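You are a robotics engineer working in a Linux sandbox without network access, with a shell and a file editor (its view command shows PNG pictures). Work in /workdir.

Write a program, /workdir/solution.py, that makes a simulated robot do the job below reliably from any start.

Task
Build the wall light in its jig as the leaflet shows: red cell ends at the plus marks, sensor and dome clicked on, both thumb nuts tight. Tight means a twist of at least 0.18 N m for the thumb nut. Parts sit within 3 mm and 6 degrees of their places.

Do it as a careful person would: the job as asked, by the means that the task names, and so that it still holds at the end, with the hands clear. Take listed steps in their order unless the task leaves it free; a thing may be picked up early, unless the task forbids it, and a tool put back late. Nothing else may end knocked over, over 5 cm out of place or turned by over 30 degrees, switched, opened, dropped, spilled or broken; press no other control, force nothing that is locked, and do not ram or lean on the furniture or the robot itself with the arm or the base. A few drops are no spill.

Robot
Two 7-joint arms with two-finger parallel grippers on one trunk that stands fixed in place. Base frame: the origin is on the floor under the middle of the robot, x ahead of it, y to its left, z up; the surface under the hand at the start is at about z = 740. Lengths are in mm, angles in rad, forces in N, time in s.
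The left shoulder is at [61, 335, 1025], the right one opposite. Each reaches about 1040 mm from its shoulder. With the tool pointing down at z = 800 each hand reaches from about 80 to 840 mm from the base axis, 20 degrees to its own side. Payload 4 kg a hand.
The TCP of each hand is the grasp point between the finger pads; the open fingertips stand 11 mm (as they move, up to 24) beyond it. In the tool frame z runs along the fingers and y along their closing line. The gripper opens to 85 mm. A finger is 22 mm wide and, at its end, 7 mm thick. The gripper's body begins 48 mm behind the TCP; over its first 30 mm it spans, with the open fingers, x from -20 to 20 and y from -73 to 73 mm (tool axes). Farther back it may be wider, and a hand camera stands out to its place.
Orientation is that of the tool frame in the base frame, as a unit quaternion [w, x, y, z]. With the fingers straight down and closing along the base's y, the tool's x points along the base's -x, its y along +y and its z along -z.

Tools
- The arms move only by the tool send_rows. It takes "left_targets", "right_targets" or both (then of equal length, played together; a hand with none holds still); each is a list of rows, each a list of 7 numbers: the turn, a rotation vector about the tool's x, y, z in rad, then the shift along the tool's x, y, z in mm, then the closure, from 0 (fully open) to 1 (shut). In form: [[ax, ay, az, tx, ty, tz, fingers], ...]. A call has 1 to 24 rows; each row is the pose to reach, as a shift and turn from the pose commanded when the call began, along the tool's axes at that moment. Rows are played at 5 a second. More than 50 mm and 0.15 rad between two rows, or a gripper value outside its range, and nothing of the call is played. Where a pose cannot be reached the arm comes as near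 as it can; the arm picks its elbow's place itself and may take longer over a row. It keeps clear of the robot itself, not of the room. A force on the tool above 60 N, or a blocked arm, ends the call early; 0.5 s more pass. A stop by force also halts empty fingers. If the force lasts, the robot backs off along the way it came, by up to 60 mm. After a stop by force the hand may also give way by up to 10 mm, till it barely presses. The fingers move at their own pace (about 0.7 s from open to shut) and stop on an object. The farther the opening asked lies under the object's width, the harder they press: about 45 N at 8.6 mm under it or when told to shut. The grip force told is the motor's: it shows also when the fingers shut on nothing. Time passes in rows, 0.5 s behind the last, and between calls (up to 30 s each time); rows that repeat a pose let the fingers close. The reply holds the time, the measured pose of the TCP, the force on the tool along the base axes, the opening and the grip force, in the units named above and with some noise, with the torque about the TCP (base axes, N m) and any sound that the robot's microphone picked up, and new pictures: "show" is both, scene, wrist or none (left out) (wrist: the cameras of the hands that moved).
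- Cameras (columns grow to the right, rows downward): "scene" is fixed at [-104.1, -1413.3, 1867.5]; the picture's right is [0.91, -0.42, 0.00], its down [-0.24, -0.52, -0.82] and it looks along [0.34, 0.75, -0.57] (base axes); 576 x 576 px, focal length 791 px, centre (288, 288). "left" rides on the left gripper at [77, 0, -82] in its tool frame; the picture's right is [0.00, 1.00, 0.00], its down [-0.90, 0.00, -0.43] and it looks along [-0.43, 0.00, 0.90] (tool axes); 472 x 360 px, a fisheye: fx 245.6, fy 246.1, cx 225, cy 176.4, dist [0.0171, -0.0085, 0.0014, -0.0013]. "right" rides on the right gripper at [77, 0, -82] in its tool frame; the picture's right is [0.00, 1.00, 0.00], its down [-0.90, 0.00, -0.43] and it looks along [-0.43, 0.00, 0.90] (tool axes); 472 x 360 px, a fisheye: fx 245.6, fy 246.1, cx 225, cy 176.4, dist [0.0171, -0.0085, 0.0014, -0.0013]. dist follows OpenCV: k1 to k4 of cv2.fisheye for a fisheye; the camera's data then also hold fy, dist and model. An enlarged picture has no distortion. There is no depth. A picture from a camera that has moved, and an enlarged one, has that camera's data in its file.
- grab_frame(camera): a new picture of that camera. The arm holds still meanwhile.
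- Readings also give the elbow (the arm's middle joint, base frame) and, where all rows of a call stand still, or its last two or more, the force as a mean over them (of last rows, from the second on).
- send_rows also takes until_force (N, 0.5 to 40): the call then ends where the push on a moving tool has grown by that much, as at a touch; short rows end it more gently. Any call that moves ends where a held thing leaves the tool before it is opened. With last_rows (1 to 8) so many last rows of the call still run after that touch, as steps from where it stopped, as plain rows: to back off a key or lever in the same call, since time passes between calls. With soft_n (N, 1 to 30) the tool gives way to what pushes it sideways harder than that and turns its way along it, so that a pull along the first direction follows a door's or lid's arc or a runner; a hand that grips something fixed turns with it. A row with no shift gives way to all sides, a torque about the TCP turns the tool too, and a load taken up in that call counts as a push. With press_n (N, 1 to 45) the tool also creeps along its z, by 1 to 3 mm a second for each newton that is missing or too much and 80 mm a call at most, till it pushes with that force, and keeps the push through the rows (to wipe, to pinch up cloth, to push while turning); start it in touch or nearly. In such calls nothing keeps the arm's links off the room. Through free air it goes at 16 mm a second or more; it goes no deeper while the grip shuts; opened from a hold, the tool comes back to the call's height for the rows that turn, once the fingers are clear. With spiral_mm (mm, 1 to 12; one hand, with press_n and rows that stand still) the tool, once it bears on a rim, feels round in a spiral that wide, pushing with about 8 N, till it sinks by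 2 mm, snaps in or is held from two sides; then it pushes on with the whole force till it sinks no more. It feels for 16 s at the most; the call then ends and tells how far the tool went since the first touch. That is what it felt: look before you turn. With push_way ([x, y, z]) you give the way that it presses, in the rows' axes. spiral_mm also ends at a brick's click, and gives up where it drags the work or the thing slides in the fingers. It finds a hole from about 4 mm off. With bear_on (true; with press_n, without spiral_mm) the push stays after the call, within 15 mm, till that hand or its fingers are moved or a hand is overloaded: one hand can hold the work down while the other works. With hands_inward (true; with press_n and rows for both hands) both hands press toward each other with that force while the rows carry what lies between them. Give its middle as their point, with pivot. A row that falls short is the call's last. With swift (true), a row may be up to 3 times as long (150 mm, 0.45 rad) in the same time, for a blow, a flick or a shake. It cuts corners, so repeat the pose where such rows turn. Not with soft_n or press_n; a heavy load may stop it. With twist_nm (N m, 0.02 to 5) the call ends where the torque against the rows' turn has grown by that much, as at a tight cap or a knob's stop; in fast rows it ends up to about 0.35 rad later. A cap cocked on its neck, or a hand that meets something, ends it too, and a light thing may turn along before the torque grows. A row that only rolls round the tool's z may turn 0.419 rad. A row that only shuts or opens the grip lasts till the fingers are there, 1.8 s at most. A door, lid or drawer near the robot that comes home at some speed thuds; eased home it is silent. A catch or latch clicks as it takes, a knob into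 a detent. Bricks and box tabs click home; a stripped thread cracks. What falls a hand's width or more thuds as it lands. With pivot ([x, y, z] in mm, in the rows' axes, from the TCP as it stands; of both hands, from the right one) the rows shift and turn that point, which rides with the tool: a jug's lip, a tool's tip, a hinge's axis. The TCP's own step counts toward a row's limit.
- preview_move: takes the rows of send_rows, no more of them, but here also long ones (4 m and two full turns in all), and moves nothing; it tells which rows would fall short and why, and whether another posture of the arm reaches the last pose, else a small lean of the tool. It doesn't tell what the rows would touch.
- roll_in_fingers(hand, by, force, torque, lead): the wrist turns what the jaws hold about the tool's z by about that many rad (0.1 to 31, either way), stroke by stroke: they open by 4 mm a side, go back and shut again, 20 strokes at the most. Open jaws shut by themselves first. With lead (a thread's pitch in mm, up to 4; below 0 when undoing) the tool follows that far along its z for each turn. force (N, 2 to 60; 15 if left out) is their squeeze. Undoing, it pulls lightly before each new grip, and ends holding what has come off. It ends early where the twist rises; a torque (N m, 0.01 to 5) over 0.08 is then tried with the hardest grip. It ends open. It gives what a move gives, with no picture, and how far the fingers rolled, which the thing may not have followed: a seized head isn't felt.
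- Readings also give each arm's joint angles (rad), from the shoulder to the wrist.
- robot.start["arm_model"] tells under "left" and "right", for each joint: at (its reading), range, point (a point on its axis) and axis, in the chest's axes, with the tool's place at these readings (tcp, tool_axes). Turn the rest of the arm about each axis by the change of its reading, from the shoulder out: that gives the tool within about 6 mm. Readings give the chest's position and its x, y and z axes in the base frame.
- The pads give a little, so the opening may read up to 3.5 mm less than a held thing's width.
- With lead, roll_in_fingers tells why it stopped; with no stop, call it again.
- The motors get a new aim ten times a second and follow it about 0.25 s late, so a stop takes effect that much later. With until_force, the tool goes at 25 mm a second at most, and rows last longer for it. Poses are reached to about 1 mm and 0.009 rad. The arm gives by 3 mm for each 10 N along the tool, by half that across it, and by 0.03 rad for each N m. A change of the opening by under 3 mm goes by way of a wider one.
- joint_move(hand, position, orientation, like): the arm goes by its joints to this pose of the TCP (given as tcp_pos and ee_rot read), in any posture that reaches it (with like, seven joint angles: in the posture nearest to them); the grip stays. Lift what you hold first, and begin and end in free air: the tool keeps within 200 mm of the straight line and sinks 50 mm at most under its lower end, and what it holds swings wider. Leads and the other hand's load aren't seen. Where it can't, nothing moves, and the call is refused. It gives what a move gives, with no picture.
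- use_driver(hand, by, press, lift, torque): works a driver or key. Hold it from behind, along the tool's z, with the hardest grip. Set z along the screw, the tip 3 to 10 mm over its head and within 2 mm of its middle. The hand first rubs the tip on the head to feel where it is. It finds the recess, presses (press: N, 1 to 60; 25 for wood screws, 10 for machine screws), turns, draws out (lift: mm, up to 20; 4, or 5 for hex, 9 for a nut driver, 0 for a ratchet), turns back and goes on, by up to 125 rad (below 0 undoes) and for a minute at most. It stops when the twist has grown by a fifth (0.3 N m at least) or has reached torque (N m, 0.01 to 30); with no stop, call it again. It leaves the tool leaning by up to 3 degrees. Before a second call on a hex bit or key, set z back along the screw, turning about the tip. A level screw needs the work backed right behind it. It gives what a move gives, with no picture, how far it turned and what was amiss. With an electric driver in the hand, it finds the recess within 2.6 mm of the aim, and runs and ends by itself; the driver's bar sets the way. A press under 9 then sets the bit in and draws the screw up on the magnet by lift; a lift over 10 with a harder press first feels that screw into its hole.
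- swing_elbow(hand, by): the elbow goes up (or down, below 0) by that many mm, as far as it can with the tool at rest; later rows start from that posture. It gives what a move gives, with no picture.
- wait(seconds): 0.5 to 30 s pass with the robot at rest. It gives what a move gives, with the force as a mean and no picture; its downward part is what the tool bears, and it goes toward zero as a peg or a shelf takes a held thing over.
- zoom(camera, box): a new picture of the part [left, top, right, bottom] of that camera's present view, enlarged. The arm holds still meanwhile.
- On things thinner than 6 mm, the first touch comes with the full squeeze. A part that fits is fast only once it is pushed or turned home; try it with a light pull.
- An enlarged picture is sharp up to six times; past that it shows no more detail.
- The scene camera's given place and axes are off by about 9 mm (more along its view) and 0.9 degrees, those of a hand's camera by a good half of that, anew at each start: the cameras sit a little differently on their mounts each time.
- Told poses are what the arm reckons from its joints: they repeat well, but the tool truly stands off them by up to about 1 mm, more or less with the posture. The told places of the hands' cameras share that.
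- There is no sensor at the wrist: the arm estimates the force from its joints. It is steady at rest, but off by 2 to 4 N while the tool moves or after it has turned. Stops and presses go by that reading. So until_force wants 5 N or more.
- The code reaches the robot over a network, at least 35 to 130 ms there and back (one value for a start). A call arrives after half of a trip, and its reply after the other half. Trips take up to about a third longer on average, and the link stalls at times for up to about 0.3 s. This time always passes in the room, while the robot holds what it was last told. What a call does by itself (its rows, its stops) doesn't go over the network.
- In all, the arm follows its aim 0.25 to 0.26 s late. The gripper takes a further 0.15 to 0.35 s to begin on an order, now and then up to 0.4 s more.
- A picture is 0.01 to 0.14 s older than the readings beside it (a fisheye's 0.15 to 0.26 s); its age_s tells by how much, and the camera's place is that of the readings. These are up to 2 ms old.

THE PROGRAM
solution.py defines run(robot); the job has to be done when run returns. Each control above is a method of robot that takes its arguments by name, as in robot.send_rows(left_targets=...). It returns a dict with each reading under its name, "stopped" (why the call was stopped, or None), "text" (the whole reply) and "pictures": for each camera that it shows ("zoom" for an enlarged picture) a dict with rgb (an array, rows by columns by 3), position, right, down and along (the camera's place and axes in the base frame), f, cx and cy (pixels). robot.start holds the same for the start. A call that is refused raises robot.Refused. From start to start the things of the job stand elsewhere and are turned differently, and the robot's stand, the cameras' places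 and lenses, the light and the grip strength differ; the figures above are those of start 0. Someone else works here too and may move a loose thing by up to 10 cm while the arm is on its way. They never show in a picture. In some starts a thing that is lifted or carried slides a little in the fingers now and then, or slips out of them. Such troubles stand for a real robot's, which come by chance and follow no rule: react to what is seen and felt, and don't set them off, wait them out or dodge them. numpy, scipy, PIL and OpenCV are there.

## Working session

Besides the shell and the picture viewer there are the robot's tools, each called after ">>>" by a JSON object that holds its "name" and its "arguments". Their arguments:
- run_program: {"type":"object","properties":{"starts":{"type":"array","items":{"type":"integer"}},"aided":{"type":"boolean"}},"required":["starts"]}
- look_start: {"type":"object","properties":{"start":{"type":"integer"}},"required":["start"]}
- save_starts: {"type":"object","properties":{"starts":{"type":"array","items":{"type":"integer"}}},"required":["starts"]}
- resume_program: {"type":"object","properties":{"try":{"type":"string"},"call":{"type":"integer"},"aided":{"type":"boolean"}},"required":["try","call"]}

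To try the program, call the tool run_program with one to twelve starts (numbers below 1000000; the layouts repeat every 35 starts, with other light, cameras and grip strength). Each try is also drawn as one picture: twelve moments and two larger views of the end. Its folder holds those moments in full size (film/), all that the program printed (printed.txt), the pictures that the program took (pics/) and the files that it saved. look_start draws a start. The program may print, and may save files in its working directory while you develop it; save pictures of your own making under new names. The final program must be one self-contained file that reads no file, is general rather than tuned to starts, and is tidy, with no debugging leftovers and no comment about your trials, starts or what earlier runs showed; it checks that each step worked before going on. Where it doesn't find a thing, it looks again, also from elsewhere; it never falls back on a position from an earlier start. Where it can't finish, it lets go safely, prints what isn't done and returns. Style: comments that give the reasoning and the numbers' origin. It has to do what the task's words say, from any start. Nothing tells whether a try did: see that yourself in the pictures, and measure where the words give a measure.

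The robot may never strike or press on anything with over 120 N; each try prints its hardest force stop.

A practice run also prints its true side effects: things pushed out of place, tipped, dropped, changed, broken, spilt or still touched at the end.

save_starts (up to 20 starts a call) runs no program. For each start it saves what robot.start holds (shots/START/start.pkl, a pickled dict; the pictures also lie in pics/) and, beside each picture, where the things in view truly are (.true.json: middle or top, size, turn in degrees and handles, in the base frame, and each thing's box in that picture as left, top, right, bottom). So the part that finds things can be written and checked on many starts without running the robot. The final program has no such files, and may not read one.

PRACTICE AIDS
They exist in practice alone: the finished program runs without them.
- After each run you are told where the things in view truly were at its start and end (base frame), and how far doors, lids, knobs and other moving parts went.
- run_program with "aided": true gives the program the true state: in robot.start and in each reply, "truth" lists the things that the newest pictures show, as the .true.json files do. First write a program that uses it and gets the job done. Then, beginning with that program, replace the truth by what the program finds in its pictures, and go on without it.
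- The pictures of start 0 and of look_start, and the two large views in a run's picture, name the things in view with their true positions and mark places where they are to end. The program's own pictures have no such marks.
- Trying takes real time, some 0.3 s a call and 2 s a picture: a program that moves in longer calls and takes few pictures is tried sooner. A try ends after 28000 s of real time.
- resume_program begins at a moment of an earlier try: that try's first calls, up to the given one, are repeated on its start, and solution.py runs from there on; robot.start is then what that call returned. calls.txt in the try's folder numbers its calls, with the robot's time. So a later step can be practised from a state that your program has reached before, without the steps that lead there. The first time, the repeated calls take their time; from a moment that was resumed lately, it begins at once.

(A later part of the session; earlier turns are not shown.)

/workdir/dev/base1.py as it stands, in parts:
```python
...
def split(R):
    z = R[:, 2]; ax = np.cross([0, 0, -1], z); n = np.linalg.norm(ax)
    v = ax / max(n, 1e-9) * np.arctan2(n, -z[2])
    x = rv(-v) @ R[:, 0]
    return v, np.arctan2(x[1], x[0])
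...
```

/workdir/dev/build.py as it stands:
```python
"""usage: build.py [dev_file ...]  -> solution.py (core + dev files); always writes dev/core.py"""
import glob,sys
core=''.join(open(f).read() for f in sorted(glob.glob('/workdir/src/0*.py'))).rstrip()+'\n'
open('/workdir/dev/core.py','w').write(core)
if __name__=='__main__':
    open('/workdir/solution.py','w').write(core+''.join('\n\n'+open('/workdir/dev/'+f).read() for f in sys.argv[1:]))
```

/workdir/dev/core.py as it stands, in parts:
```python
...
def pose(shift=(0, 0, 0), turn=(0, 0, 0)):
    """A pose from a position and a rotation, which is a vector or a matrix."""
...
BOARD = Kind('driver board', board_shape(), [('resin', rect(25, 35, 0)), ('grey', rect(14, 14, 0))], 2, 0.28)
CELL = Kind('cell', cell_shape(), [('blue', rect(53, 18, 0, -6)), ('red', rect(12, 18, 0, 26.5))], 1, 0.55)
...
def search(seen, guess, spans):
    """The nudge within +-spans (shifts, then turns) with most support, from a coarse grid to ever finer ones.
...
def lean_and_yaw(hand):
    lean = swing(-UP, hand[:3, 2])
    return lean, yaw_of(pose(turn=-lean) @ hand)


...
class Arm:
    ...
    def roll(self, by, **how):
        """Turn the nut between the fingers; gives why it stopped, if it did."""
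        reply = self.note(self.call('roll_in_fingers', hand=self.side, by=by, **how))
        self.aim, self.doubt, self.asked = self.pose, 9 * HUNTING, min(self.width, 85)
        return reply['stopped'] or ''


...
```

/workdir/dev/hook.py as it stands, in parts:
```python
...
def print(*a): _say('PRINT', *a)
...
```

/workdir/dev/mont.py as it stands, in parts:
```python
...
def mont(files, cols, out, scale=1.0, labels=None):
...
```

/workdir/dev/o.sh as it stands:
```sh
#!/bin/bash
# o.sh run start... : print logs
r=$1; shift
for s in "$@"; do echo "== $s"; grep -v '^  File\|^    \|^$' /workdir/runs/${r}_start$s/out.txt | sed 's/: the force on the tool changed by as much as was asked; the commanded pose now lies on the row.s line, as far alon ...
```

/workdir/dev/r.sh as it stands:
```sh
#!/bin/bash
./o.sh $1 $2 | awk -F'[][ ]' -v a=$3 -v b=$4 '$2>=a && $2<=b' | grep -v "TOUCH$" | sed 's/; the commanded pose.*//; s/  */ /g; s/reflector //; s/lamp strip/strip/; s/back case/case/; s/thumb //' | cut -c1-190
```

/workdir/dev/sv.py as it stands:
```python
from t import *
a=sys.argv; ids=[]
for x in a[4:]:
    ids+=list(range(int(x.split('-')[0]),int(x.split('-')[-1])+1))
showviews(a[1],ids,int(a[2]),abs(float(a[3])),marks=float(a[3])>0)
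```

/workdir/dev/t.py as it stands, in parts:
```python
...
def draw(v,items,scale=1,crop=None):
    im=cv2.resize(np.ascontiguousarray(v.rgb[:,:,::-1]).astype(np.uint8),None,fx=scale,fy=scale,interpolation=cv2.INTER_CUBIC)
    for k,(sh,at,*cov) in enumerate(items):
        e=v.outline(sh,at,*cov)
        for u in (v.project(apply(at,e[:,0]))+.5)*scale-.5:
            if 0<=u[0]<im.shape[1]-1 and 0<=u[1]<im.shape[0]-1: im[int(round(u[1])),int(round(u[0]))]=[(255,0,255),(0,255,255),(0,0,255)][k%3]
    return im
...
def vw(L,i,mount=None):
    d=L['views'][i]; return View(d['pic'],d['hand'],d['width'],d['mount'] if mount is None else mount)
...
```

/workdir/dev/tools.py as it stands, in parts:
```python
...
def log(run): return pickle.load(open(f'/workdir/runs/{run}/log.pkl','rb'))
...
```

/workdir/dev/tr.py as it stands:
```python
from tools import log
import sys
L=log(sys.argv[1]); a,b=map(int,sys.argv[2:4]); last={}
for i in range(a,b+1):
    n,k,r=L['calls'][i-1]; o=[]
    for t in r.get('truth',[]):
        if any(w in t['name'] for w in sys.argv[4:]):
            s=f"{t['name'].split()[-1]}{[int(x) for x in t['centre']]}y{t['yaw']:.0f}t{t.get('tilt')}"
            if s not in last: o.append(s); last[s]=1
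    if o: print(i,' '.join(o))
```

```bash
cd /workdir/dev; sed -i 's/| sed/| grep -v "> None" | sed '"'s\/  *\/ \/g'"' | sed/' s.sh; cat s.sh; ./s.sh 025 34 130
```

```text
#!/bin/bash
for d in /workdir/runs/$1_start*; do echo "== ${d##*start}"; grep -E 'PRINT|EXAMINE|PUTDOWN|END|Error|sits=False|ok=False|calls=([5-9]|[1-9][0-9])|FAULT|thud|pop|crack' $d/out.txt | grep -v "> None" | sed 's/  */ /g' | sed 's/; the commanded pose.*//' | cut -c1-${3:-170} | head -${2:-25}; done
== 1
[50 76] INSERT driver board ok=False calls=22
[117 176] INSERT lamp strip ok=True calls=12
[183 288] PRINT Trying again: the fingers closed to 18 mm where the reflector cup was.
[194 304] EXAMINE#0 v59 reflector cup [ 379. -113. 748.] -> [ 379.3 -114.3 748. ] tilt=0 m=1.00 cpu=2
[278 442] INSERT lens ok=False calls=22
[286 452] SEAT lens shows=True sits=False off=[ 0.29 -3.8 0.41] [ 8 10 0]
[317 500] INSERT hood ok=True calls=8
[358 571] PUTDOWN [420. 0. 740.]
[375 603] PRINT The wall light is built.
[377 608] END real 1159 cpu 37
== 18
[14 38] PUTDOWN [390. 60. 740.]
[39 85] PUTDOWN [430. 0. 740.]
[286 510] INSERT thumb nut ok=True calls=8
[289 513] PRINT The wall light is built.
[290 516] END real 956 cpu 31
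== 2
[96 160] PRINT Trying again: the sensor is not where it was seen.
[138 251] EXAMINE#6 v55 sensor [ 588. -522. 748.] -> [ 589.9 -519.6 752.9] tilt=162 m=0.86 cpu=5
[146 269] PUTDOWN [420. 0. 740.]
[157 288] EXAMINE#7 v59 sensor [416. 6. 748.] -> [415.9 7.2 751.2] tilt=109 m=0.78 cpu=6
[159 297] PRINT Trying again: the sensor is not where it was seen.
[167 307] EXAMINE#8 v63 sensor [416. 3. 748.] -> [419.5 6.2 753.8] tilt=153 m=0.92 cpu=6
[174 324] PRINT Trying again: the sensor is not where it was seen.
[232 443] EXAMINE#16 v87 sensor [662. 427. 748.] -> [662. 426. 748.8] tilt=0 m=1.43 cpu=6
[404 743] PUTDOWN [420. 0. 740.]
[413 764] PRINT Trying again: the thumb nut is not where it was seen.
[505 905] PRINT Giving up: a thumb nut is nowhere to be seen. Not done: thumb nut
[506 908] END real 1524 cpu 154
== 23
[94 153] INSERT lamp strip ok=True calls=10
[276 457] PRINT The wall light is built.
[277 459] END real 858 cpu 33
== 4
[225 367] PRINT Trying again: the dome left the fingers on the way.
[233 376] EXAMINE#0 v86 dome [ 565. -250. 748.] -> [ 565.6 -251.3 749.4] tilt=0 m=1.21 cpu=2
[239 389] PRINT Trying again: the dome left the fingers on the way.
[247 398] EXAMINE#1 v91 dome [ 478. -170. 748.] -> [ 481.1 -168. 750.2] tilt=176 m=0.88 cpu=2
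[252 410] PUTDOWN [470. 0. 740.]
[262 426] EXAMINE#2 v95 dome [473. 28. 748.] -> [471.9 24.7 750.6] tilt=180 m=1.10 cpu=2
[270 446] PUTDOWN [470. 0. 740.]
[281 465] EXAMINE#3 v99 dome [470. -22. 748.] -> [469.1 -24.2 749.6] tilt=179 m=1.12 cpu=2
[286 482] PUTDOWN [470. 0. 740.]
[296 498] EXAMINE#4 v103 dome [468. -27. 748.] -> [468.8 -23.4 750.2] tilt=179 m=0.99 cpu=2
[300 511] PUTDOWN [470. 0. 740.]
[311 529] EXAMINE#5 v107 dome [480. -18. 748.] -> [481.5 -19.9 750. ] tilt=179 m=1.30 cpu=2
[315 542] PUTDOWN [470. 0. 740.]
[325 558] EXAMINE#6 v111 dome [468. -28. 748.] -> [469.2 -23.8 751. ] tilt=179 m=1.01 cpu=2
[329 570] PUTDOWN [470. 0. 740.]
[340 588] EXAMINE#7 v115 dome [490. -22. 748.] -> [487.2 -23.2 752.3] tilt=139 m=0.99 cpu=2
[345 604] PUTDOWN [470. 0. 740.]
[356 626] EXAMINE#8 v119 dome [469. 37. 748.] -> [469.1 32.6 751.3] tilt=179 m=0.92 cpu=2
[366 648] PUTDOWN [470. 0. 740.]
[376 664] EXAMINE#9 v123 dome [469. -20. 748.] -> [468.9 -22.8 750.8] tilt=174 m=0.78 cpu=2
[379 675] PRINT Trying again: the dome is not where it was seen.
[387 684] EXAMINE#10 v127 dome [470. -26. 748.] -> [470.5 -22.6 749.9] tilt=180 m=1.14 cpu=2
[391 697] PUTDOWN [470. 0. 740.]
[402 715] EXAMINE#11 v131 dome [480. -18. 748.] -> [481.1 -20.5 750.7] tilt=179 m=1.04 cpu=2
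[406 728] PUTDOWN [470. 0. 740.]
[416 744] EXAMINE#12 v135 dome [472. -28. 748.] -> [472.8 -24.3 751.4] tilt=180 m=1.02 cpu=2
[421 760] PUTDOWN [470. 0. 740.]
[432 779] EXAMINE#13 v139 dome [471. 27. 748.] -> [469.5 24.6 750.3] tilt=174 m=0.79 cpu=2
[432 779] PRINT Giving up: the dome would not go in place. Not done: dome, thumb nut, thumb nut
[436 788] END real 1392 cpu 81
== 5
[253 409] PRINT The wall light is built.
[255 414] END real 842 cpu 32
== 6
[51 100] PRINT Trying again: the cell left the fingers on the way.
[59 110] EXAMINE#0 v28 cell [387. 258. 748.] -> [388. 254.9 749.1] tilt=0 m=1.19 cpu=3
[234 405] INSERT lens ok=False calls=22
[262 451] PRINT Trying again: the dome left the fingers on the way.
[270 462] EXAMINE#1 v94 dome [631. -82. 748.] -> [632.5 -82.3 749.4] tilt=0 m=1.20 cpu=2
[311 532] PRINT The wall light is built.
[312 536] END real 1075 cpu 42
== 9
[13 34] PRINT Trying again: the back case left the fingers on the way.
[27 73] EXAMINE#1 v18 back case [631. 174. 748.] -> [638.5 96.6 776.6] tilt=3 m=1.07 cpu=22
[48 128] PUTDOWN [ 430. -100. 740.]
[112 242] PRINT Trying again: the lamp strip is not where it was seen.
[126 273] EXAMINE#3 v49 lamp strip [626. 106. 748.] -> [623.2 92.9 743.1] tilt=0 m=1.69 cpu=16
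[145 316] INSERT lamp strip ok=True calls=10
[162 343] PRINT Trying again: the reflector cup is not where it was seen.
[170 354] EXAMINE#4 v63 reflector cup [452. 89. 748.] -> [452.3 88.9 748. ] tilt=0 m=1.33 cpu=2
[197 404] PRINT Trying again: the reflector cup is not where it was seen.
[248 488] EXAMINE#13 v92 reflector cup [718. 29. 748.] -> [718. 59.6 756. ] tilt=83 m=0.73 cpu=1
[275 534] PRINT Trying again: the reflector cup is not where it was seen.
[338 637] EXAMINE#24 v126 reflector cup [ 578. -457. 748.] -> [ 579.2 -457.7 748. ] tilt=0 m=1.09 cpu=1
[353 668] PRINT Trying again: the reflector cup is not where it was seen.
[397 743] EXAMINE#31 v149 reflector cup [717. 29. 748.] -> [717.6 59.5 755.7] tilt=83 m=0.72 cpu=2
[400 752] PRINT Trying again: the reflector cup is not where it was seen.
[472 872] EXAMINE#40 v177 reflector cup [ 535. -549. 748.] -> [ 533.2 -550.3 748. ] tilt=0 m=1.06 cpu=2
[488 902] PRINT Trying again: the lens is not where it was seen.
[499 916] EXAMINE#41 v185 lens [ 553. -267. 745.] -> [ 552.9 -268.2 745.2] tilt=0 m=1.25 cpu=7
[548 1005] PRINT Trying again: the dome is not where it was seen.
[631 1140] PRINT Giving up: a dome is nowhere to be seen. Not done: dome, thumb nut, thumb nut
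[632 1143] END real 1890 cpu 189
```

View /workdir/runs/025_start9/film.png

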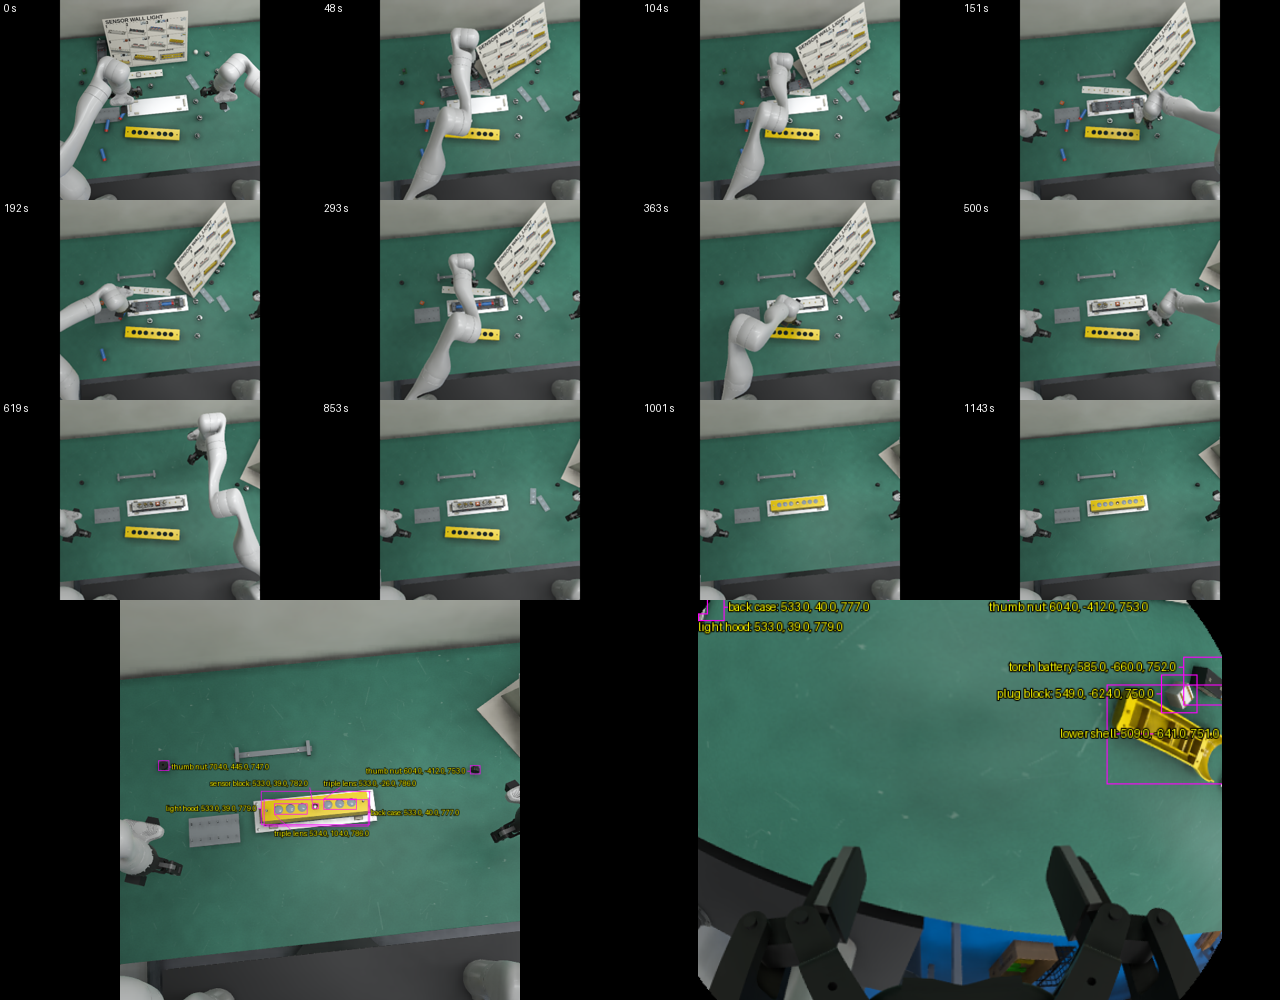

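```bash
cd /workdir/dev; ./r.sh 025 9 5 14 | grep -v "stops so far"; python tr.py 025_start9 1 632 case strip cup lens plug dome hood| cut -c1-260 | head -50; cat ../runs/025_start9/printed.txt | head; ls ../runs/025_start9
```

```text
== 9
[5 6] SURVEY 740.0 jig(532,39)2.1 rack(507,315)1.7 case(812,326)1.9 board(775,430)2.1 cell(299,345)1.8 cell(449,316)1.8 cell(501,230)1.8 strip(718,128)2.2 sensor(577,338)2.2 cup(532,-169)1.9
[5 6] STEP 0 case
[7 23] PICK case [812. 326. 771.] tilt=0 left cost=4.6 open=72 lean=[-0. -6. 0.] yaw=-1
[8 23] fit#0 v10 case m=0.43 d=[-0.74 0.46 0.49] [0 2 3] z=740.5
[9 23] fit#1 v10 case m=0.42 d=[-0.31 -0.09 0.01] [0 1 1] z=740.4
[10 28] lowered err=[ 0.1 -0.2 -0.2] [-2 -1 -2] F=[ 0.5 -1.5 1.2]
[12 29] fit#2 v12 case m=0.53 d=[ 0.66 -0.06 0.32] [-1 2 0] z=740.3
[12 29] gripped w=54.0 dheld=[ 0.38 0.06 -0.08] [1 4 2] F=[ 1.5 -2.1 1.7]
[13 34] > send_rows {} stopped in row 19 (left hand): the held thing left the tool
[13 34] PRINT Trying again: the case left the fingers on the way.
1 case[811, 327, 771]y0t0 hood[380, 82, 761]y-99t0 strip[717, 127, 755]y-90t0 cup[806, -274, 748]y-56t0 cup[533, -169, 748]y-68t0 cup[346, -151, 748]y150t0 cup[440, -177, 748]y5t0 cup[647, 66, 748]y14t0 cup[695, -314, 748]y94t0 lens[645, -168, 745]y25t0 lens[5
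13 case[634, 88, 777]y-87t3 strip[623, 93, 743]y-99t0 cup[748, -330, 748]y-168t0 cup[452, 89, 748]y-10t0 lens[569, -222, 745]y30t0
20 case[639, 97, 777]y-82t3
30 dome[869, -408, 749]y48t0
32 case[639, 97, 777]y-82t2
34 case[618, -9, 807]y-90t0 cup[733, -348, 748]y172t0 lens[563, -230, 746]y31t0 dome[890, -434, 749]y45t0
37 case[533, 39, 807]y-90t0 cup[732, -349, 748]y172t0 cup[695, -315, 748]y94t0 lens[560, -233, 745]y31t0
38 case[534, 40, 777]y-90t0
91 case[533, 40, 777]y-90t0
131 strip[623, 93, 743]y-100t0
133 strip[617, 85, 832]y-90t0
134 strip[617, 84, 831]y-90t0
135 strip[617, 85, 831]y-90t0
136 strip[532, 40, 831]y-90t0
137 strip[533, 39, 796]y-90t0
138 strip[532, 39, 798]y-90t0
139 strip[533, 39, 796]y-90t1
140 strip[533, 39, 798]y-90t1
141 strip[533, 39, 795]y-90t1
142 case[532, 40, 777]y-90t0 strip[531, 39, 799]y-90t0
143 strip[532, 39, 796]y-90t0
144 strip[533, 40, 798]y-90t0
145 strip[532, 39, 774]y-90t0
157 strip[533, 39, 774]y-90t0
176 cup[533, 135, 806]y-20t0
177 cup[533, 135, 805]y-20t0
179 cup[532, 136, 781]y-20t0
187 cup[533, -168, 748]y-67t1
189 cup[532, 104, 808]y-8t0
191 cup[532, 105, 807]y-8t1
192 cup[533, 105, 781]y-8t1
193 cup[533, 105, 781]y-8t0
196 cup[658, -462, 748]y5t0 cup[635, -416, 748]y-60t0 lens[553, -268, 745]y-10t0 lens[506, -315, 746]y-157t8
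199 cup[634, -416, 748]y-61t0
200 cup[649, -467, 748]y12t0 cup[623, -422, 748]y-60t0
202 cup[576, -526, 748]y23t0 cup[579, -457, 748]y-81t0
205 cup[534, -551, 748]y-30t0
209 cup[534, -550, 748]y-30t0
253 cup[440, -177, 748]y6t0
255 cup[532, 72, 805]y-9t0
256 cup[532, 72, 806]y-9t0
257 cup[532, 74, 806]y-9t0
258 strip[533, 40, 774]y-90t0 cup[533, 74, 781]y-9t0
265 cup[347, -151, 748]y151t0
267 cup[532, 4, 806]y151t0
269 cup[533, 5, 806]y151t0
270 cup[533, 5, 781]y151t0 cup[532, 135, 781]y-20t0
271 cup[533, 135, 781]y-20t0
342 cup[579, -458, 749]y-79t1
344 cup[532, -25, 806]y-24t0
calls.txt
film
film.png
log.pkl
out.txt
pics
printed.txt
solution.py
```

```bash
cd /workdir/dev; ls ../runs/025_start9/film ../runs/023_start9/film ../runs/020_start9/film | tr '\n' ' '; python - <<'E'
from t import *
import glob
ims=[]
for r in ('025_start9','023_start9','020_start9'):
    f=sorted(glob.glob(f'/workdir/runs/{r}/film/*'))
    ims+=[cv2.imread(x) for x in (f[:2] if r[:3]=='025' else f[1:2])]
L=log('025_start9')
ims+=[draw(vw(L,i),[]) for i in (11,12,13,14)]
mont(ims,4,'/workdir/tmp/m.png',0.8)
for r in ('025_start9','023_start9','020_start9'):
    L=log(r)
    for i,(n,k,rep) in enumerate(L['calls'][:20]):
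        if n=='send_rows' and len(k.get('left_targets',[]))>15 and i>10:
            p=L['calls'][i-2][2]; T=pose(p['left_tcp_pos'],Rotation.from_quat(np.roll(p['left_ee_rot'],-1)).as_matrix())
            print(r,i+1,p['time'],[(*(T@pose(x[3:6],x[:3]))[:3,3].round().astype(int).tolist(),round(np.degrees(lean_and_yaw(T@pose(x[3:6],x[:3]))[1]))) for x in k['left_targets'][::2]]); break
E
python tr.py 020_start9 2 60 strip cup lens | cut -c1-200 | head -5;  python tr.py 017_start9 2 60 strip cup lens | cut -c1-200 | head -5
```

```text
../runs/020_start9/film: 00_0s.png 01_36s.png 02_59s.png 03_87s.png 04_111s.png 05_144s.png 06_186s.png 07_244s.png 08_322s.png 09_421s.png 10_548s.png 11_646s.png  ../runs/023_start9/film: 00_0s.png 01_18s.png 02_26s.png 03_40s.png 04_71s.png 05_117s.png 06_141s.png 07_172s.png 08_195s.png 09_217s.png 10_243s.png 11_270s.png  ../runs/025_start9/film: 00_0s.png 01_48s.png 02_104s.png 03_151s.png 04_192s.png 05_293s.png 06_363s.png 07_500s.png 08_619s.png 09_853s.png 10_1001s.png 11_1143s.png 025_start9 13 28.8 [(779, 327, 787, 0), (767, 348, 788, -3), (732, 380, 789, -12), (687, 369, 791, -24), (657, 331, 794, -36), (635, 287, 795, -48), (629, 240, 795, -60), (629, 191, 794, -72), (617, 144, 789, -84), (617, 120, 800, -90)]
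023_start9 13 27.7 [(780, 328, 788, 0), (768, 349, 789, -3), (732, 381, 791, -12), (688, 369, 792, -24), (658, 331, 796, -36), (636, 287, 797, -48), (630, 240, 797, -60), (629, 191, 796, -72), (618, 144, 792, -84), (618, 120, 802, -90)]
020_start9 12 30.4 [(780, 327, 787, -1), (767, 348, 788, -3), (732, 380, 790, -12), (688, 369, 791, -24), (658, 331, 794, -36), (642, 286, 794, -48), (642, 237, 794, -60), (634, 189, 793, -72), (628, 141, 789, -84), (617, 119, 799, -90)]
2 strip[717, 127, 755]y-90t0 cup[806, -274, 748]y-56t0 cup[533, -169, 748]y-68t0 cup[346, -151, 748]y150t0 cup[440, -177, 748]y5t0 cup[647, 66, 748]y14t0 cup[695, -314, 748]y94t0 lens[645, -168, 745]y
12 strip[636, 101, 743]y-100t0 cup[737, -329, 748]y-155t0 cup[585, 60, 757]y29t54 lens[600, -201, 745]y28t0
15 cup[735, -331, 748]y-161t0 cup[599, 51, 749]y62t6 lens[599, -204, 747]y27t17
17 cup[440, -178, 748]y6t0
2 strip[717, 127, 755]y-90t0 cup[806, -274, 748]y-56t0 cup[533, -169, 748]y-68t0 cup[346, -151, 748]y150t0 cup[440, -177, 748]y5t0 cup[647, 66, 748]y14t0 cup[695, -314, 748]y94t0 lens[645, -168, 745]y
12 strip[708, 113, 755]y-83t0 cup[801, -290, 748]y-69t0
```

View /workdir/tmp/m.png

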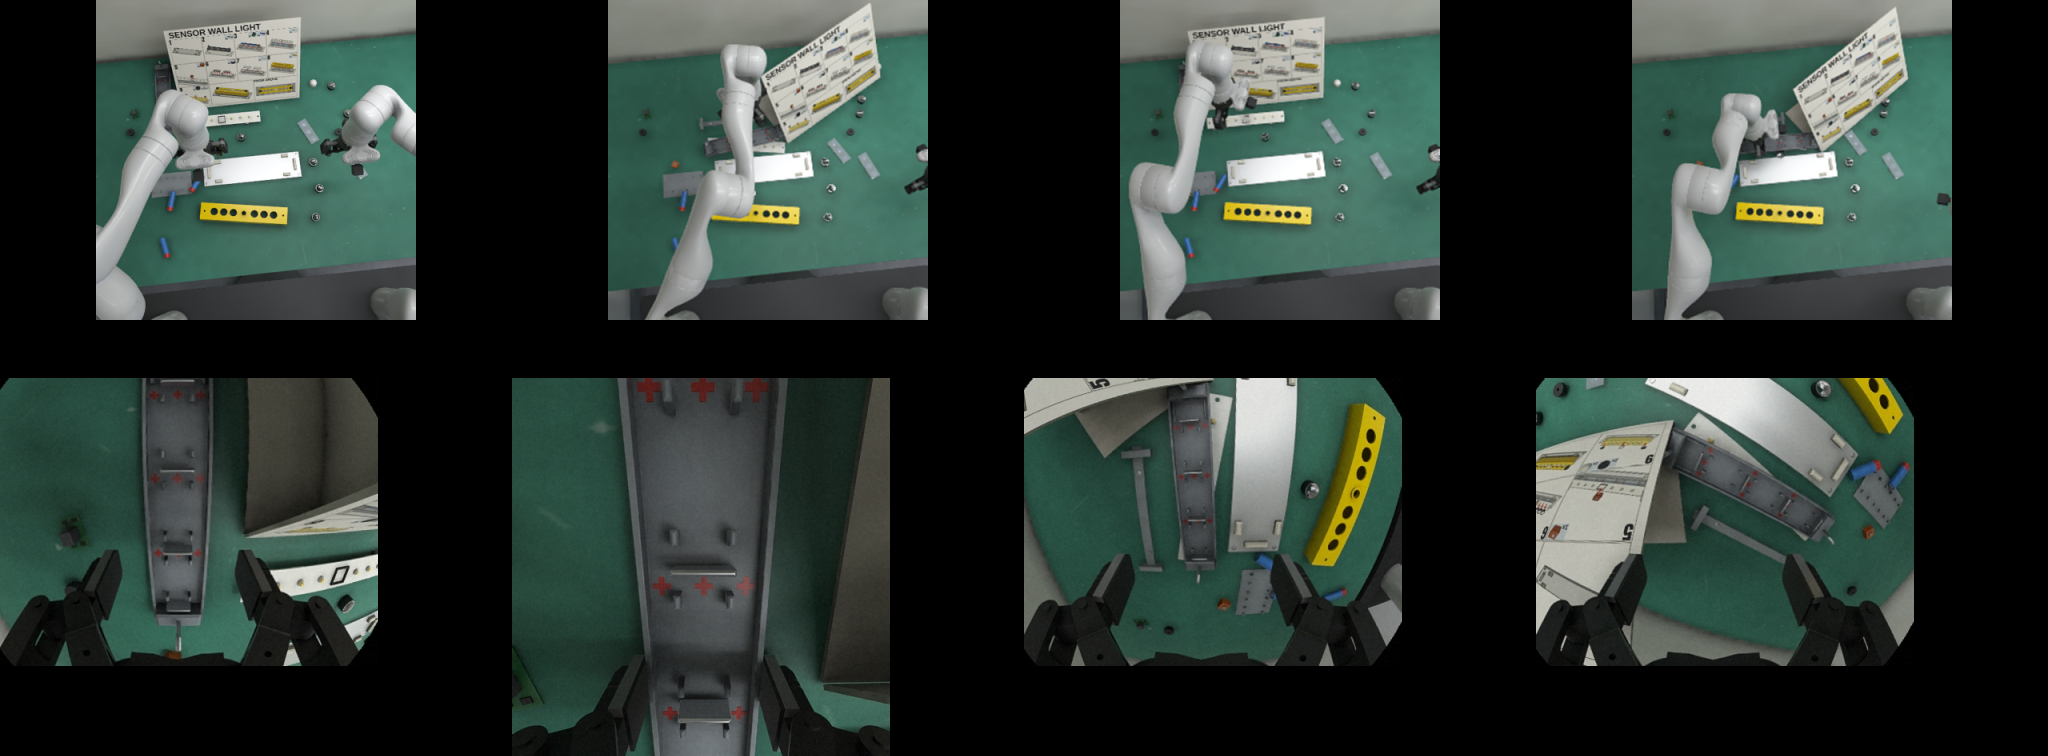

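```bash
cd /workdir/dev; ./r.sh 025 2 92 138 | grep -v "stops so far" | grep -v "reg \|carrier"; ./r.sh 025 4 218 247 | grep -v "stops so far"| grep -v "reg \|carrier"; ./r.sh 025 6 255 263 | grep -v "stops so far"| grep -v "reg \|carrier"; ./r.sh 025 6 47 52 | grep -v "stops so far"; grep -h -A4 "PICK dome" ../runs/02[045]*/out.txt | grep -v "tilt=1" | grep gripped | sed 's/  */ /g' | cut -c1-70 | head -16
```

```text
[92 154] elbow [ 194.1 489. 1391.1] -> [ 193.9 425. 1412. ]
[94 157] elbow [ 167. 471.1 1407. ] -> [ 172.1 435.9 1416.1]
[95 160] PICK sensor [ 173. -436. 749.] tilt=0 right cost=6.8 open=38 lean=[-0. 23. 0.] yaw=-42
[96 160] fit#32 v38 sensor m=0.10 d=[ 7.54 -1.93 -0.15] [ 0 0 742] z=739.9
[96 160] PRINT Trying again: the sensor is not where it was seen.
[102 170] EXAMINE#0 v40 sensor [532. -35. 746.] -> None cpu=6
[106 180] EXAMINE#1 v42 sensor [532. 15. 746.] -> None cpu=6
[110 190] EXAMINE#2 v44 sensor [532. 65. 746.] -> None cpu=5
[116 207] EXAMINE#3 v46 sensor [532. 115. 746.] -> None cpu=6
[120 217] EXAMINE#4 v48 sensor [532. 165. 746.] -> None cpu=6
[125 228] EXAMINE#5 v50 sensor [532. 215. 746.] -> None cpu=6
[127 238] elbow [ 173.1 424.9 1419. ] -> [ 173.1 424.9 1419. ]
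[138 251] EXAMINE#6 v55 sensor [ 588. -522. 748.] -> [ 589.9 -519.6 752.9] tilt=162 m=0.86 cpu=5
[138 251] STEP 6 sensor
[219 356] fit#82 v81 hood m=0.73 d=[-0.22 -0.29 0.07] [-1 2 0] z=757.9
[219 356] SEAT hood shows=True sits=True off=[-0.22 -0.29 0.07] [-1 2 0]
[219 356] STEP 16 dome
[220 360] PICK dome [ 567. -244. 749.] tilt=0 right cost=1.3 open=44 lean=[-0. -0. 0.] yaw=90
[221 360] fit#83 v82 dome m=0.82 d=[-0.05 -0.27 -0.31] [0 0 0] z=739.7
[222 363] lowered err=[ 0. -0.2 0.7] [-3 0 3] F=[-0.6 0.3 0.3]
[224 364] fit#84 v83 dome m=0.46 d=[-0.7 -0.02 -0.03] [1 0 0] z=740.0
[224 364] gripped w=25.8 dheld=[-0.45 -0.02 -0.78] [ 1 -3 -3] F=[-0.4 0.2 0.5]
[225 367] > send_rows {} stopped in row 7 (right hand): the held thing left the tool
[225 367] PRINT Trying again: the dome left the fingers on the way.
[233 376] EXAMINE#0 v86 dome [ 565. -250. 748.] -> [ 565.6 -251.3 749.4] tilt=0 m=1.21 cpu=2
[233 376] STEP 16 dome
[234 380] PICK dome [ 566. -251. 749.] tilt=0 right cost=1.3 open=44 lean=[-0. -0. 0.] yaw=-4
[235 380] fit#85 v87 dome m=0.83 d=[-0.15 0.12 -0.51] [0 0 0] z=739.5
[236 384] lowered err=[-0.5 0.2 -0.2] [-4 0 -2] F=[ 0.7 -1.2 0.4]
[238 386] fit#86 v88 dome m=0.56 d=[-0.77 -0.11 -0.36] [2 0 0] z=739.6
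[238 386] gripped w=25.8 dheld=[ 0.02 -0.01 0.12] [6 0 2] F=[ 1.1 -1. 0.2]
[239 389] > send_rows {} stopped in row 11 (right hand): the held thing left the tool
[239 389] PRINT Trying again: the dome left the fingers on the way.
[247 398] EXAMINE#1 v91 dome [ 478. -170. 748.] -> [ 481.1 -168. 750.2] tilt=176 m=0.88 cpu=2
[247 398] STEP 16 dome
[256 437] fit#88 v89 hood m=0.72 d=[ 1.15 -0.67 0.14] [ 5 2 -1] z=757.9
[256 437] SEAT hood shows=True sits=True off=[ 1.15 -0.67 0.14] [ 5 2 -1]
[256 437] STEP 16 dome
[257 441] PICK dome [ 679. -357. 749.] tilt=0 right cost=1.7 open=44 lean=[-0. -0. 0.] yaw=90
[258 441] fit#89 v90 dome m=0.82 d=[ 0.04 -0.68 -0.58] [0 0 0] z=739.4
[259 445] lowered err=[-0.3 -0.4 -0.3] [-1 1 -3] F=[ 0.3 1.2 -1.7]
[261 447] fit#90 v91 dome m=0.50 d=[-0.88 -0.06 -0.01] [-2 0 0] z=740.0
[261 447] gripped w=25.8 dheld=[-0.39 -0.1 0.02] [-3 -1 3] F=[ 1.5 1. -1.9]
[262 451] > send_rows {} stopped in row 18 (right hand): the held thing left the tool
[262 451] PRINT Trying again: the dome left the fingers on the way.
[47 92] fit#16 v24 cell m=0.73 d=[-0.59 0.17 0.64] [0 6 4] z=740.6
[48 96] lowered err=[ 0. 0.5 -0.7] [4 3 3] F=[1.4 2.2 0. ]
[50 97] fit#17 v25 cell m=0.64 d=[-0.29 -0.15 -0.41] [ 0 -1 2] z=740.2
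[50 97] gripped w=18.4 dheld=[-1.12 -0.04 0.82] [ 5 -2 -1] F=[ 1.4 1.7 -0.9]
[51 100] > send_rows {} stopped in row 10 (left hand): the held thing left the tool
[51 100] PRINT Trying again: the cell left the fingers on the way.
[232 393] gripped w=26.0 dheld=[0.44 0.19 1.02] [ 2 -4 3] F=[-0.6 0. 0
[214 354] gripped w=25.8 dheld=[ 0.35 0.07 -0.14] [-1 1 -1] F=[-0.4 -0
[256 468] gripped w=25.6 dheld=[ 0.06 0.07 -0.4 ] [-2 3 1] F=[-0.3 2.1
[371 620] gripped w=25.9 dheld=[-0.67 0.39 -0.31] [ 0 -1 -6] F=[ 0.3 -
[417 690] gripped w=25.6 dheld=[-0.59 -0.29 0.88] [-1 2 1] F=[-0.6 1.8
[315 495] gripped w=26.0 dheld=[-0.1 0.09 0.22] [ 2 -3 -1] F=[-0.5 -0.
[241 418] gripped w=25.9 dheld=[-0.39 0.03 0.4 ] [-1 2 0] F=[-1.2 0.8 
[327 514] gripped w=25.5 dheld=[-0.25 -0.17 -0.18] [0 0 3] F=[ 0.3 -1.
[249 447] gripped w=26.1 dheld=[-0.48 0.05 0.82] [1 3 3] F=[-2. -2.1 -
[378 696] gripped w=25.9 dheld=[-0.77 -0.08 -0.78] [-2 0 -1] F=[-1.4 1
[240 396] gripped w=25.6 dheld=[ 0.5 -0.01 0.25] [-4 -4 0] F=[1.1 1.5 
[224 364] gripped w=25.8 dheld=[-0.45 -0.02 -0.78] [ 1 -3 -3] F=[-0.4 
[238 386] gripped w=25.8 dheld=[ 0.02 -0.01 0.12] [6 0 2] F=[ 1.1 -1. 
[252 410] gripped w=25.8 dheld=[ 0.37 0.02 -0.49] [-4 -1 1] F=[0.1 0. 
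[270 446] gripped w=25.5 dheld=[0.17 0.08 0.49] [-6 3 2] F=[-0.7 0.7 0
[286 482] gripped w=25.5 dheld=[ 0.1 -0.01 -0.28] [-2 -1 3] F=[-0.6 0.
```

```bash
cd /workdir/dev; cat > t26.py <<'E'
import glob,re,sys,numpy as np
for d in sorted(sum((glob.glob(f'/workdir/runs/{a}_*') for a in sys.argv[1:]),[])):
    o=[];n=0
    for l in open(d+'/out.txt'):
        if 'PICK' in l: kind=re.search(r'PICK (.*?) \[',l)[1].split()[-1]
        if 'gripped' in l: n+=1
        if 'hold d=' in l:
            v=np.array(re.findall(r'-?\d+\.?\d*',l.split('d=')[1]),float)
            if abs(v[:3]).max()>1.2 or abs(v[3:]).max()>30: o.append(f"{l.split()[0][1:]}:{kind}{v.round(0).astype(int).tolist()}".replace(' ',''))
        if 'left the tool' in l: o.append(f"{l.split()[0][1:]}:{kind} OUT{re.search('row ([0-9]+)',l)[1]}")
    print(d.split('/')[-1],n,' '.join(o))
E
python t26.py 017 020 023 024 025; python t22.py 025 | sed 's/BAD thumb nut/n/g; s/BAD dome/d/g'
```

```text
017_start1 19 39:cell[3,0,-2,0,0,3] 64:cell[3,0,-2,0,0,-1] 90:strip[-2,0,-6,-9,1,-1] 112:sensor[0,0,0,-2,-57,-2] 207:cup[0,0,-3,18,-71,1] 259:hood OUT7 259:hood OUT7
017_start13 20 101:sensor[-1,0,-1,-3,-54,5]
017_start18 0 
017_start9 6 14:case[0,0,0,16,56,12] 37:board[0,0,-1,-1,-85,4] 51:cell[1,0,-1,0,10,-1] 64:cell[2,0,-1,0,-28,0] 76:cell[2,0,-1,0,5,0]
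020_start0 19 27:board[0,0,1,-20,55,5] 192:lens OUT1 209:lens[-1,0,0,42,9,-6] 234:dome[0,0,1,33,10,0]
020_start18 8 69:cell[1,0,-1,0,7,-2]
020_start21 19 191:lens[0,0,0,-31,1,0] 204:hood[0,0,3,-6,2,-1] 254:nut[1,-1,1,-39,-6,0]
020_start23 20 26:board[0,0,0,-12,-78,17] 51:cell[2,0,-1,0,19,1] 63:cell[2,0,-1,0,7,0]
020_start26 26 108:sensor[0,0,-1,7,-60,1] 278:cup[0,0,1,-4,93,0] 306:lens[0,0,0,53,0,0] 350:hood[0,0,2,-3,-4,-1] 373:dome[0,-1,-1,-29,-36,-1] 391:dome[0,0,1,-34,-3,0] 476:nut[-1,0,-1,28,-3,0] 522:nut[1,0,1,-38,1,0]
020_start34 4 14:case[0,0,-3,-3,0,-4] 37:board[0,0,0,-13,-86,4]
020_start6 16 54:cell[2,0,-2,0,7,-1] 97:sensor[0,0,-3,-7,-52,0] 186:lens[0,0,1,-42,1,-1] 200:lens[0,0,-4,-8,4,-1] 250:hood[2,0,-4,3,-56,7] 269:hood[1,0,-1,1,-49,-8] 634:lens OUT1
020_start9 7 51:board[0,0,0,9,-80,-1] 65:cell[1,0,-1,0,10,0] 78:cell[1,0,-1,0,-33,-1] 90:cell[3,0,-2,0,5,0]
023_start0 1 
023_start1 1 
023_start18 2 
023_start23 1 
023_start26 1 
023_start34 2 13:case OUT8
023_start6 2 13:case OUT7
023_start9 1 13:case OUT19
024_start0 20 268:dome[0,0,1,36,114,-2]
024_start18 3 
024_start26 22 243:dome[0,0,1,-32,-21,0]
024_start34 13 38:board[0,0,-1,-13,-72,9] 77:cell[4,0,-3,0,-13,-2]
025_start1 21 66:cell[2,0,-2,0,2,-1] 91:cell[3,0,-2,0,-1,-1] 131:sensor[-1,0,-1,-3,-60,-3] 278:lens[0,0,-2,2,-4,-4] 330:dome[1,0,1,21,-45,0] 370:nut[0,-1,0,-59,-7,0]
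025_start18 21 83:cell[3,0,-2,0,-8,2] 225:lens[0,0,0,-33,-2,0] 263:nut[0,1,0,41,-7,0]
025_start2 20 55:cell[3,0,-3,0,-7,-1] 67:cell[3,0,-3,0,-10,-2]
025_start23 19 29:board[0,0,-1,-13,-72,5] 57:cell[2,0,-2,0,21,1] 70:cell[2,0,-2,0,4,0] 259:nut[0,-1,0,-45,6,0]
025_start4 29 28:board[-1,0,-2,1,64,5] 54:cell[3,0,-3,0,-12,0] 81:strip[0,0,-5,34,-31,8] 225:dome OUT7 239:dome OUT11
025_start5 19 181:lens[0,0,0,-31,3,1] 194:lens[0,0,1,-36,-1,1] 248:nut[2,0,2,4,-4,0]
025_start6 21 51:cell OUT10 67:cell[2,0,-2,0,8,-1] 81:cell[1,1,2,0,-15,1] 234:lens[0,0,-4,-6,-4,1] 262:dome OUT18
025_start9 18 13:case OUT19 62:board[0,0,-1,-5,-83,1] 75:cell[2,0,-2,0,17,-1] 89:cell[1,0,-1,0,-36,-1] 104:cell[2,0,-1,0,8,0] 520:lens[0,0,0,-34,1,0]
025_start9 19 16 ['n[705. 445.]1.83', 'n[ 631. -271.]1.82', 'd[ 826. -209.]1.63']
025_start6 19 16 ['n[ 621. -429.]1.99', 'n[721. 377.]1.83', 'd[ 679. -357.]1.95']
025_start5 19 16 ['n[726. 323.]2.02', 'n[ 465. -354.]1.94', 'd[ 760. -329.]2.00']
025_start4 19 16 ['n[ 454. -407.]2.02', 'n[591. 371.]1.94', 'd[ 567. -244.]1.82']
025_start23 19 16 ['driver board1.08', 'n[ 515. -146.]2.05', 'n[623. 518.]1.91', 'd[ 812. -258.]2.06']
025_start2 19 16 ['BAD sensor[ 173. -436.]2.17', 'n[ 471. -197.]2.03', 'n[869. 347.]1.59', 'd[ 598. -336.]2.03']
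025_start18 19 16 ['n[648. 357.]2.01', 'n[ 603. -444.]1.97', 'd[ 658. -413.]1.76']
025_start1 19 16 ['n[543. 543.]1.84', 'n[ 746. -199.]1.74', 'd[ 592. -339.]1.98']
```

```bash
cd /workdir/dev; ./r.sh 025 2 50 72 | grep -v "stops so far" | grep -v "reg \|carrier"; ./r.sh 025 1 24 58 | grep -v "stops so far" | grep -v "carrier"; python sv.py 025_start2 4 1 20 21 22 23
```

```text
[50 88] fit#16 v24 cell m=0.75 d=[-1.65 -0.31 0.57] [ 0 8 -2] z=740.6
[51 91] lowered err=[0.3 0.5 0.3] [ 2 1 -1] F=[-0.5 -1.2 0. ]
[53 93] fit#17 v25 cell m=0.66 d=[-0.09 -0.08 -0.04] [ 0 -1 7] z=740.5
[53 93] gripped w=18.5 dheld=[-0.43 -0.05 -0.15] [1 3 8] F=[-0.2 -1.4 -0.2]
[55 98] fit#18 v26 cell m=0.47 d=[ 0.15 0.04 -0.18] [ 0 0 -8] z=783.8
[55 98] fit#19 v26 cell m=0.64 d=[ 3.11 0.02 -2.77] [ 0 -7 -1] z=781.2
[55 98] hold d=[ 3.11 0.02 -2.77] [ 0 -7 -1]
[57 102] lowered err=[ 0.4 0.3 -1.8] [-6 -2 -4] F=[-0.9 1.5 2.5]
[57 102] INSERT cell ok=True calls=2
[60 105] fit#20 v27 cell m=0.73 d=[-1.57 0.41 -0.14] [ 0 -3 1] z=749.7
[60 105] SEAT cell shows=True sits=True off=[-1.56 0.42 -0.14] [ 0 -3 1]
[60 105] STEP 4 cell
[61 108] PICK cell [555. 287. 749.] tilt=0 left cost=2.9 open=36 lean=[ 0. -0. 0.] yaw=12
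[62 108] fit#21 v28 cell m=0.75 d=[ 0.1 -0.74 0.54] [0 6 2] z=740.5
[63 112] lowered err=[-0.2 0.3 -0. ] [-1 6 0] F=[-1.3 0.7 -1.1]
[65 114] fit#22 v29 cell m=0.67 d=[-0.31 -0.1 0.12] [ 0 -2 10] z=740.7
[65 114] gripped w=18.5 dheld=[-0.49 -0.04 -0.27] [2 4 9] F=[-1.3 0.2 -1.7]
[67 118] fit#23 v30 cell m=0.50 d=[ 0.02 0.04 -0.05] [ 0 0 -8] z=784.4
[67 118] fit#24 v30 cell m=0.66 d=[ 3.11 0.01 -2.76] [ 0 -10 -2] z=781.7
[67 118] hold d=[ 3.11 0.01 -2.76] [ 0 -10 -2]
[69 121] lowered err=[ 0.1 -0.2 -2.2] [ 0 -2 1] F=[ 0.6 -0.7 -1.1]
[69 121] INSERT cell ok=True calls=2
[72 124] fit#25 v31 cell m=0.73 d=[-1.32 0.42 -0.19] [ 0 -2 -1] z=749.6
[72 124] SEAT cell shows=True sits=True off=[-1.3 0.44 -0.19] [ 0 -2 -1]
[72 124] STEP 5 strip
[24 45] lowered err=[-0.4 0.3 0.2] [ 0 2 -1] F=[ 1. -1.7 1.3]
[26 46] fit#7 v17 driver board m=0.53 d=[ 0.01 -0.3 -0.39] [ 3 0 -9] z=739.6
[26 46] gripped w=14.0 dheld=[ 0.86 -0.3 -0.32] [ 4 -2 -8] F=[ 2.2 -0.8 0.7]
[28 50] fit#8 v18 driver board m=0.49 d=[-0.26 0.09 -0.41] [1 0 1] z=790.9
[28 50] fit#9 v18 driver board m=0.52 d=[-0.47 0.29 -0.32] [11 26 -6] z=791.0
[28 50] hold d=[0.08 0.07 0. ] [1 0 1]
[28 50] reg v18 err=[ 1.6 -1.1 0.7] 1 m=0.48
[30 54] lowered err=[-0.5 -0.4 5.8] [-1 -5 1] F=[ 1.2 -0.4 1. ]
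[32 56] lowered err=[ 0.7 -0.6 6.7] [-1 -5 4] F=[0.4 0.1 1.1]
[34 59] lowered err=[ 0.5 -0.5 6.6] [-1 -5 1] F=[-1. 0.9 0.5]
[36 61] lowered err=[ 0.3 -0.3 6.7] [4 3 1] F=[0.6 0. 1.6]
[38 63] lowered err=[ 0.4 -0.7 6.7] [-1 1 1] F=[ 2.3 -0.8 3. ]
[40 65] lowered err=[ 0.9 -0.1 7. ] [1 2 1] F=[-1.2 -0.5 1. ]
[42 68] lowered err=[-0.7 -0.7 5.8] [-4 1 -2] F=[ 0.3 -0.4 2.5]
[44 70] lowered err=[-0.2 -0.1 6.8] [-2 0 1] F=[-1.6 0.3 -0.7]
[46 72] lowered err=[-0.5 -0.4 7. ] [ 2 1 -2] F=[ 0.8 -1.4 3.1]
[48 74] lowered err=[-0.9 -0.5 6.5] [-5 -3 2] F=[-0.5 0.8 1.4]
[50 76] fit#10 v19 driver board m=0.49 d=[-0.38 0.04 -0.35] [1 0 6] z=796.6
[50 76] fit#11 v19 driver board m=0.53 d=[-0.68 0.15 -0.16] [12 42 -2] z=796.8
[50 76] hold d=[-0.09 0.02 -0. ] [1 0 6]
[50 76] INSERT driver board ok=False calls=22
[52 78] fit#12 v20 driver board m=0.51 d=[-0.38 0.03 -0.52] [ 1 0 -2] z=790.2
[52 78] fit#13 v20 driver board m=0.54 d=[-0.59 0.2 -0.48] [-2 25 -2] z=790.2
[52 78] hold d=[0.05 0.01 0. ] [ 1 0 -2]
[52 78] reg v20 err=[ 0.2 -0.4 -0.4] 2 m=0.43
[54 82] lowered err=[-0.4 -0.1 0.3] [ 1 0 -4] F=[-0.2 0.1 4.6]
[54 82] INSERT driver board ok=True calls=2
[57 84] reg v21 err=[-0.1 -0.5 0.2] 3 m=0.44
[57 84] fit#14 v21 driver board m=0.52 d=[-0.42 -0.09 -0.56] [ 2 -8 -2] z=749.2
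[57 84] SEAT driver board shows=True sits=True off=[-0.44 -0.08 -0.56] [ 2 -8 -2]
[57 84] STEP 2 cell
```

View /workdir/tmp/m.png

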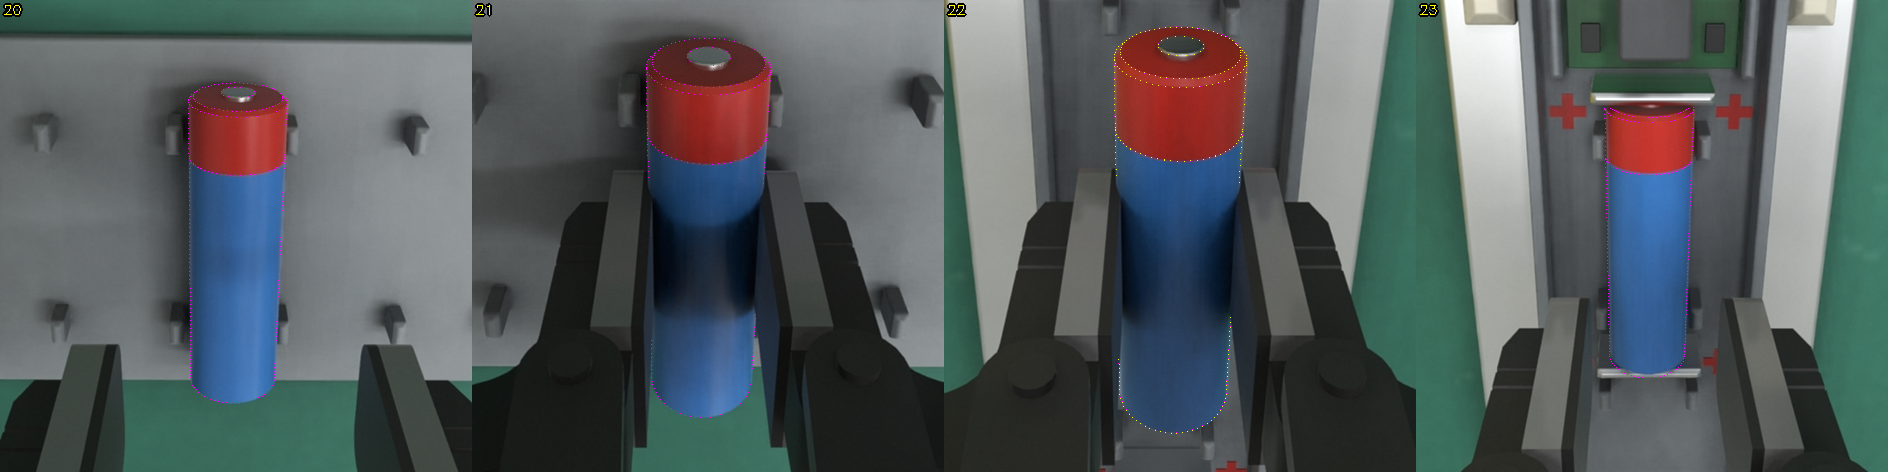

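```bash
cd /workdir/dev; python - <<'E'
from t import *
L=log('025_start2'); F=L['fits']
ims=[draw(vw(L,25),[(CELL.shape,F[17]['at'])],1.4),draw(vw(L,26),[(CELL.shape,F[18]['at'])],1.4),draw(vw(L,26),[(CELL.shape,F[19]['at'])],1.4)]
L=log('025_start23'); F=L['fits']; f=[f for f in F if f['kind']=='driver board']
ims+=[draw(vw(L,x['view']),[(BOARD.shape,x['at'])],1.4) for x in f[1:4]]
print([x['match'] for x in f])
mont(ims,3,'/workdir/tmp/m.png',1)
E
```

```text
[np.float64(0.5456837133823828), np.float64(0.5675115037244491), np.float64(0.4211693890055116), np.float64(0.42265287979849275), np.float64(0.5249729462010284), np.float64(0.5606203024454923)]
```

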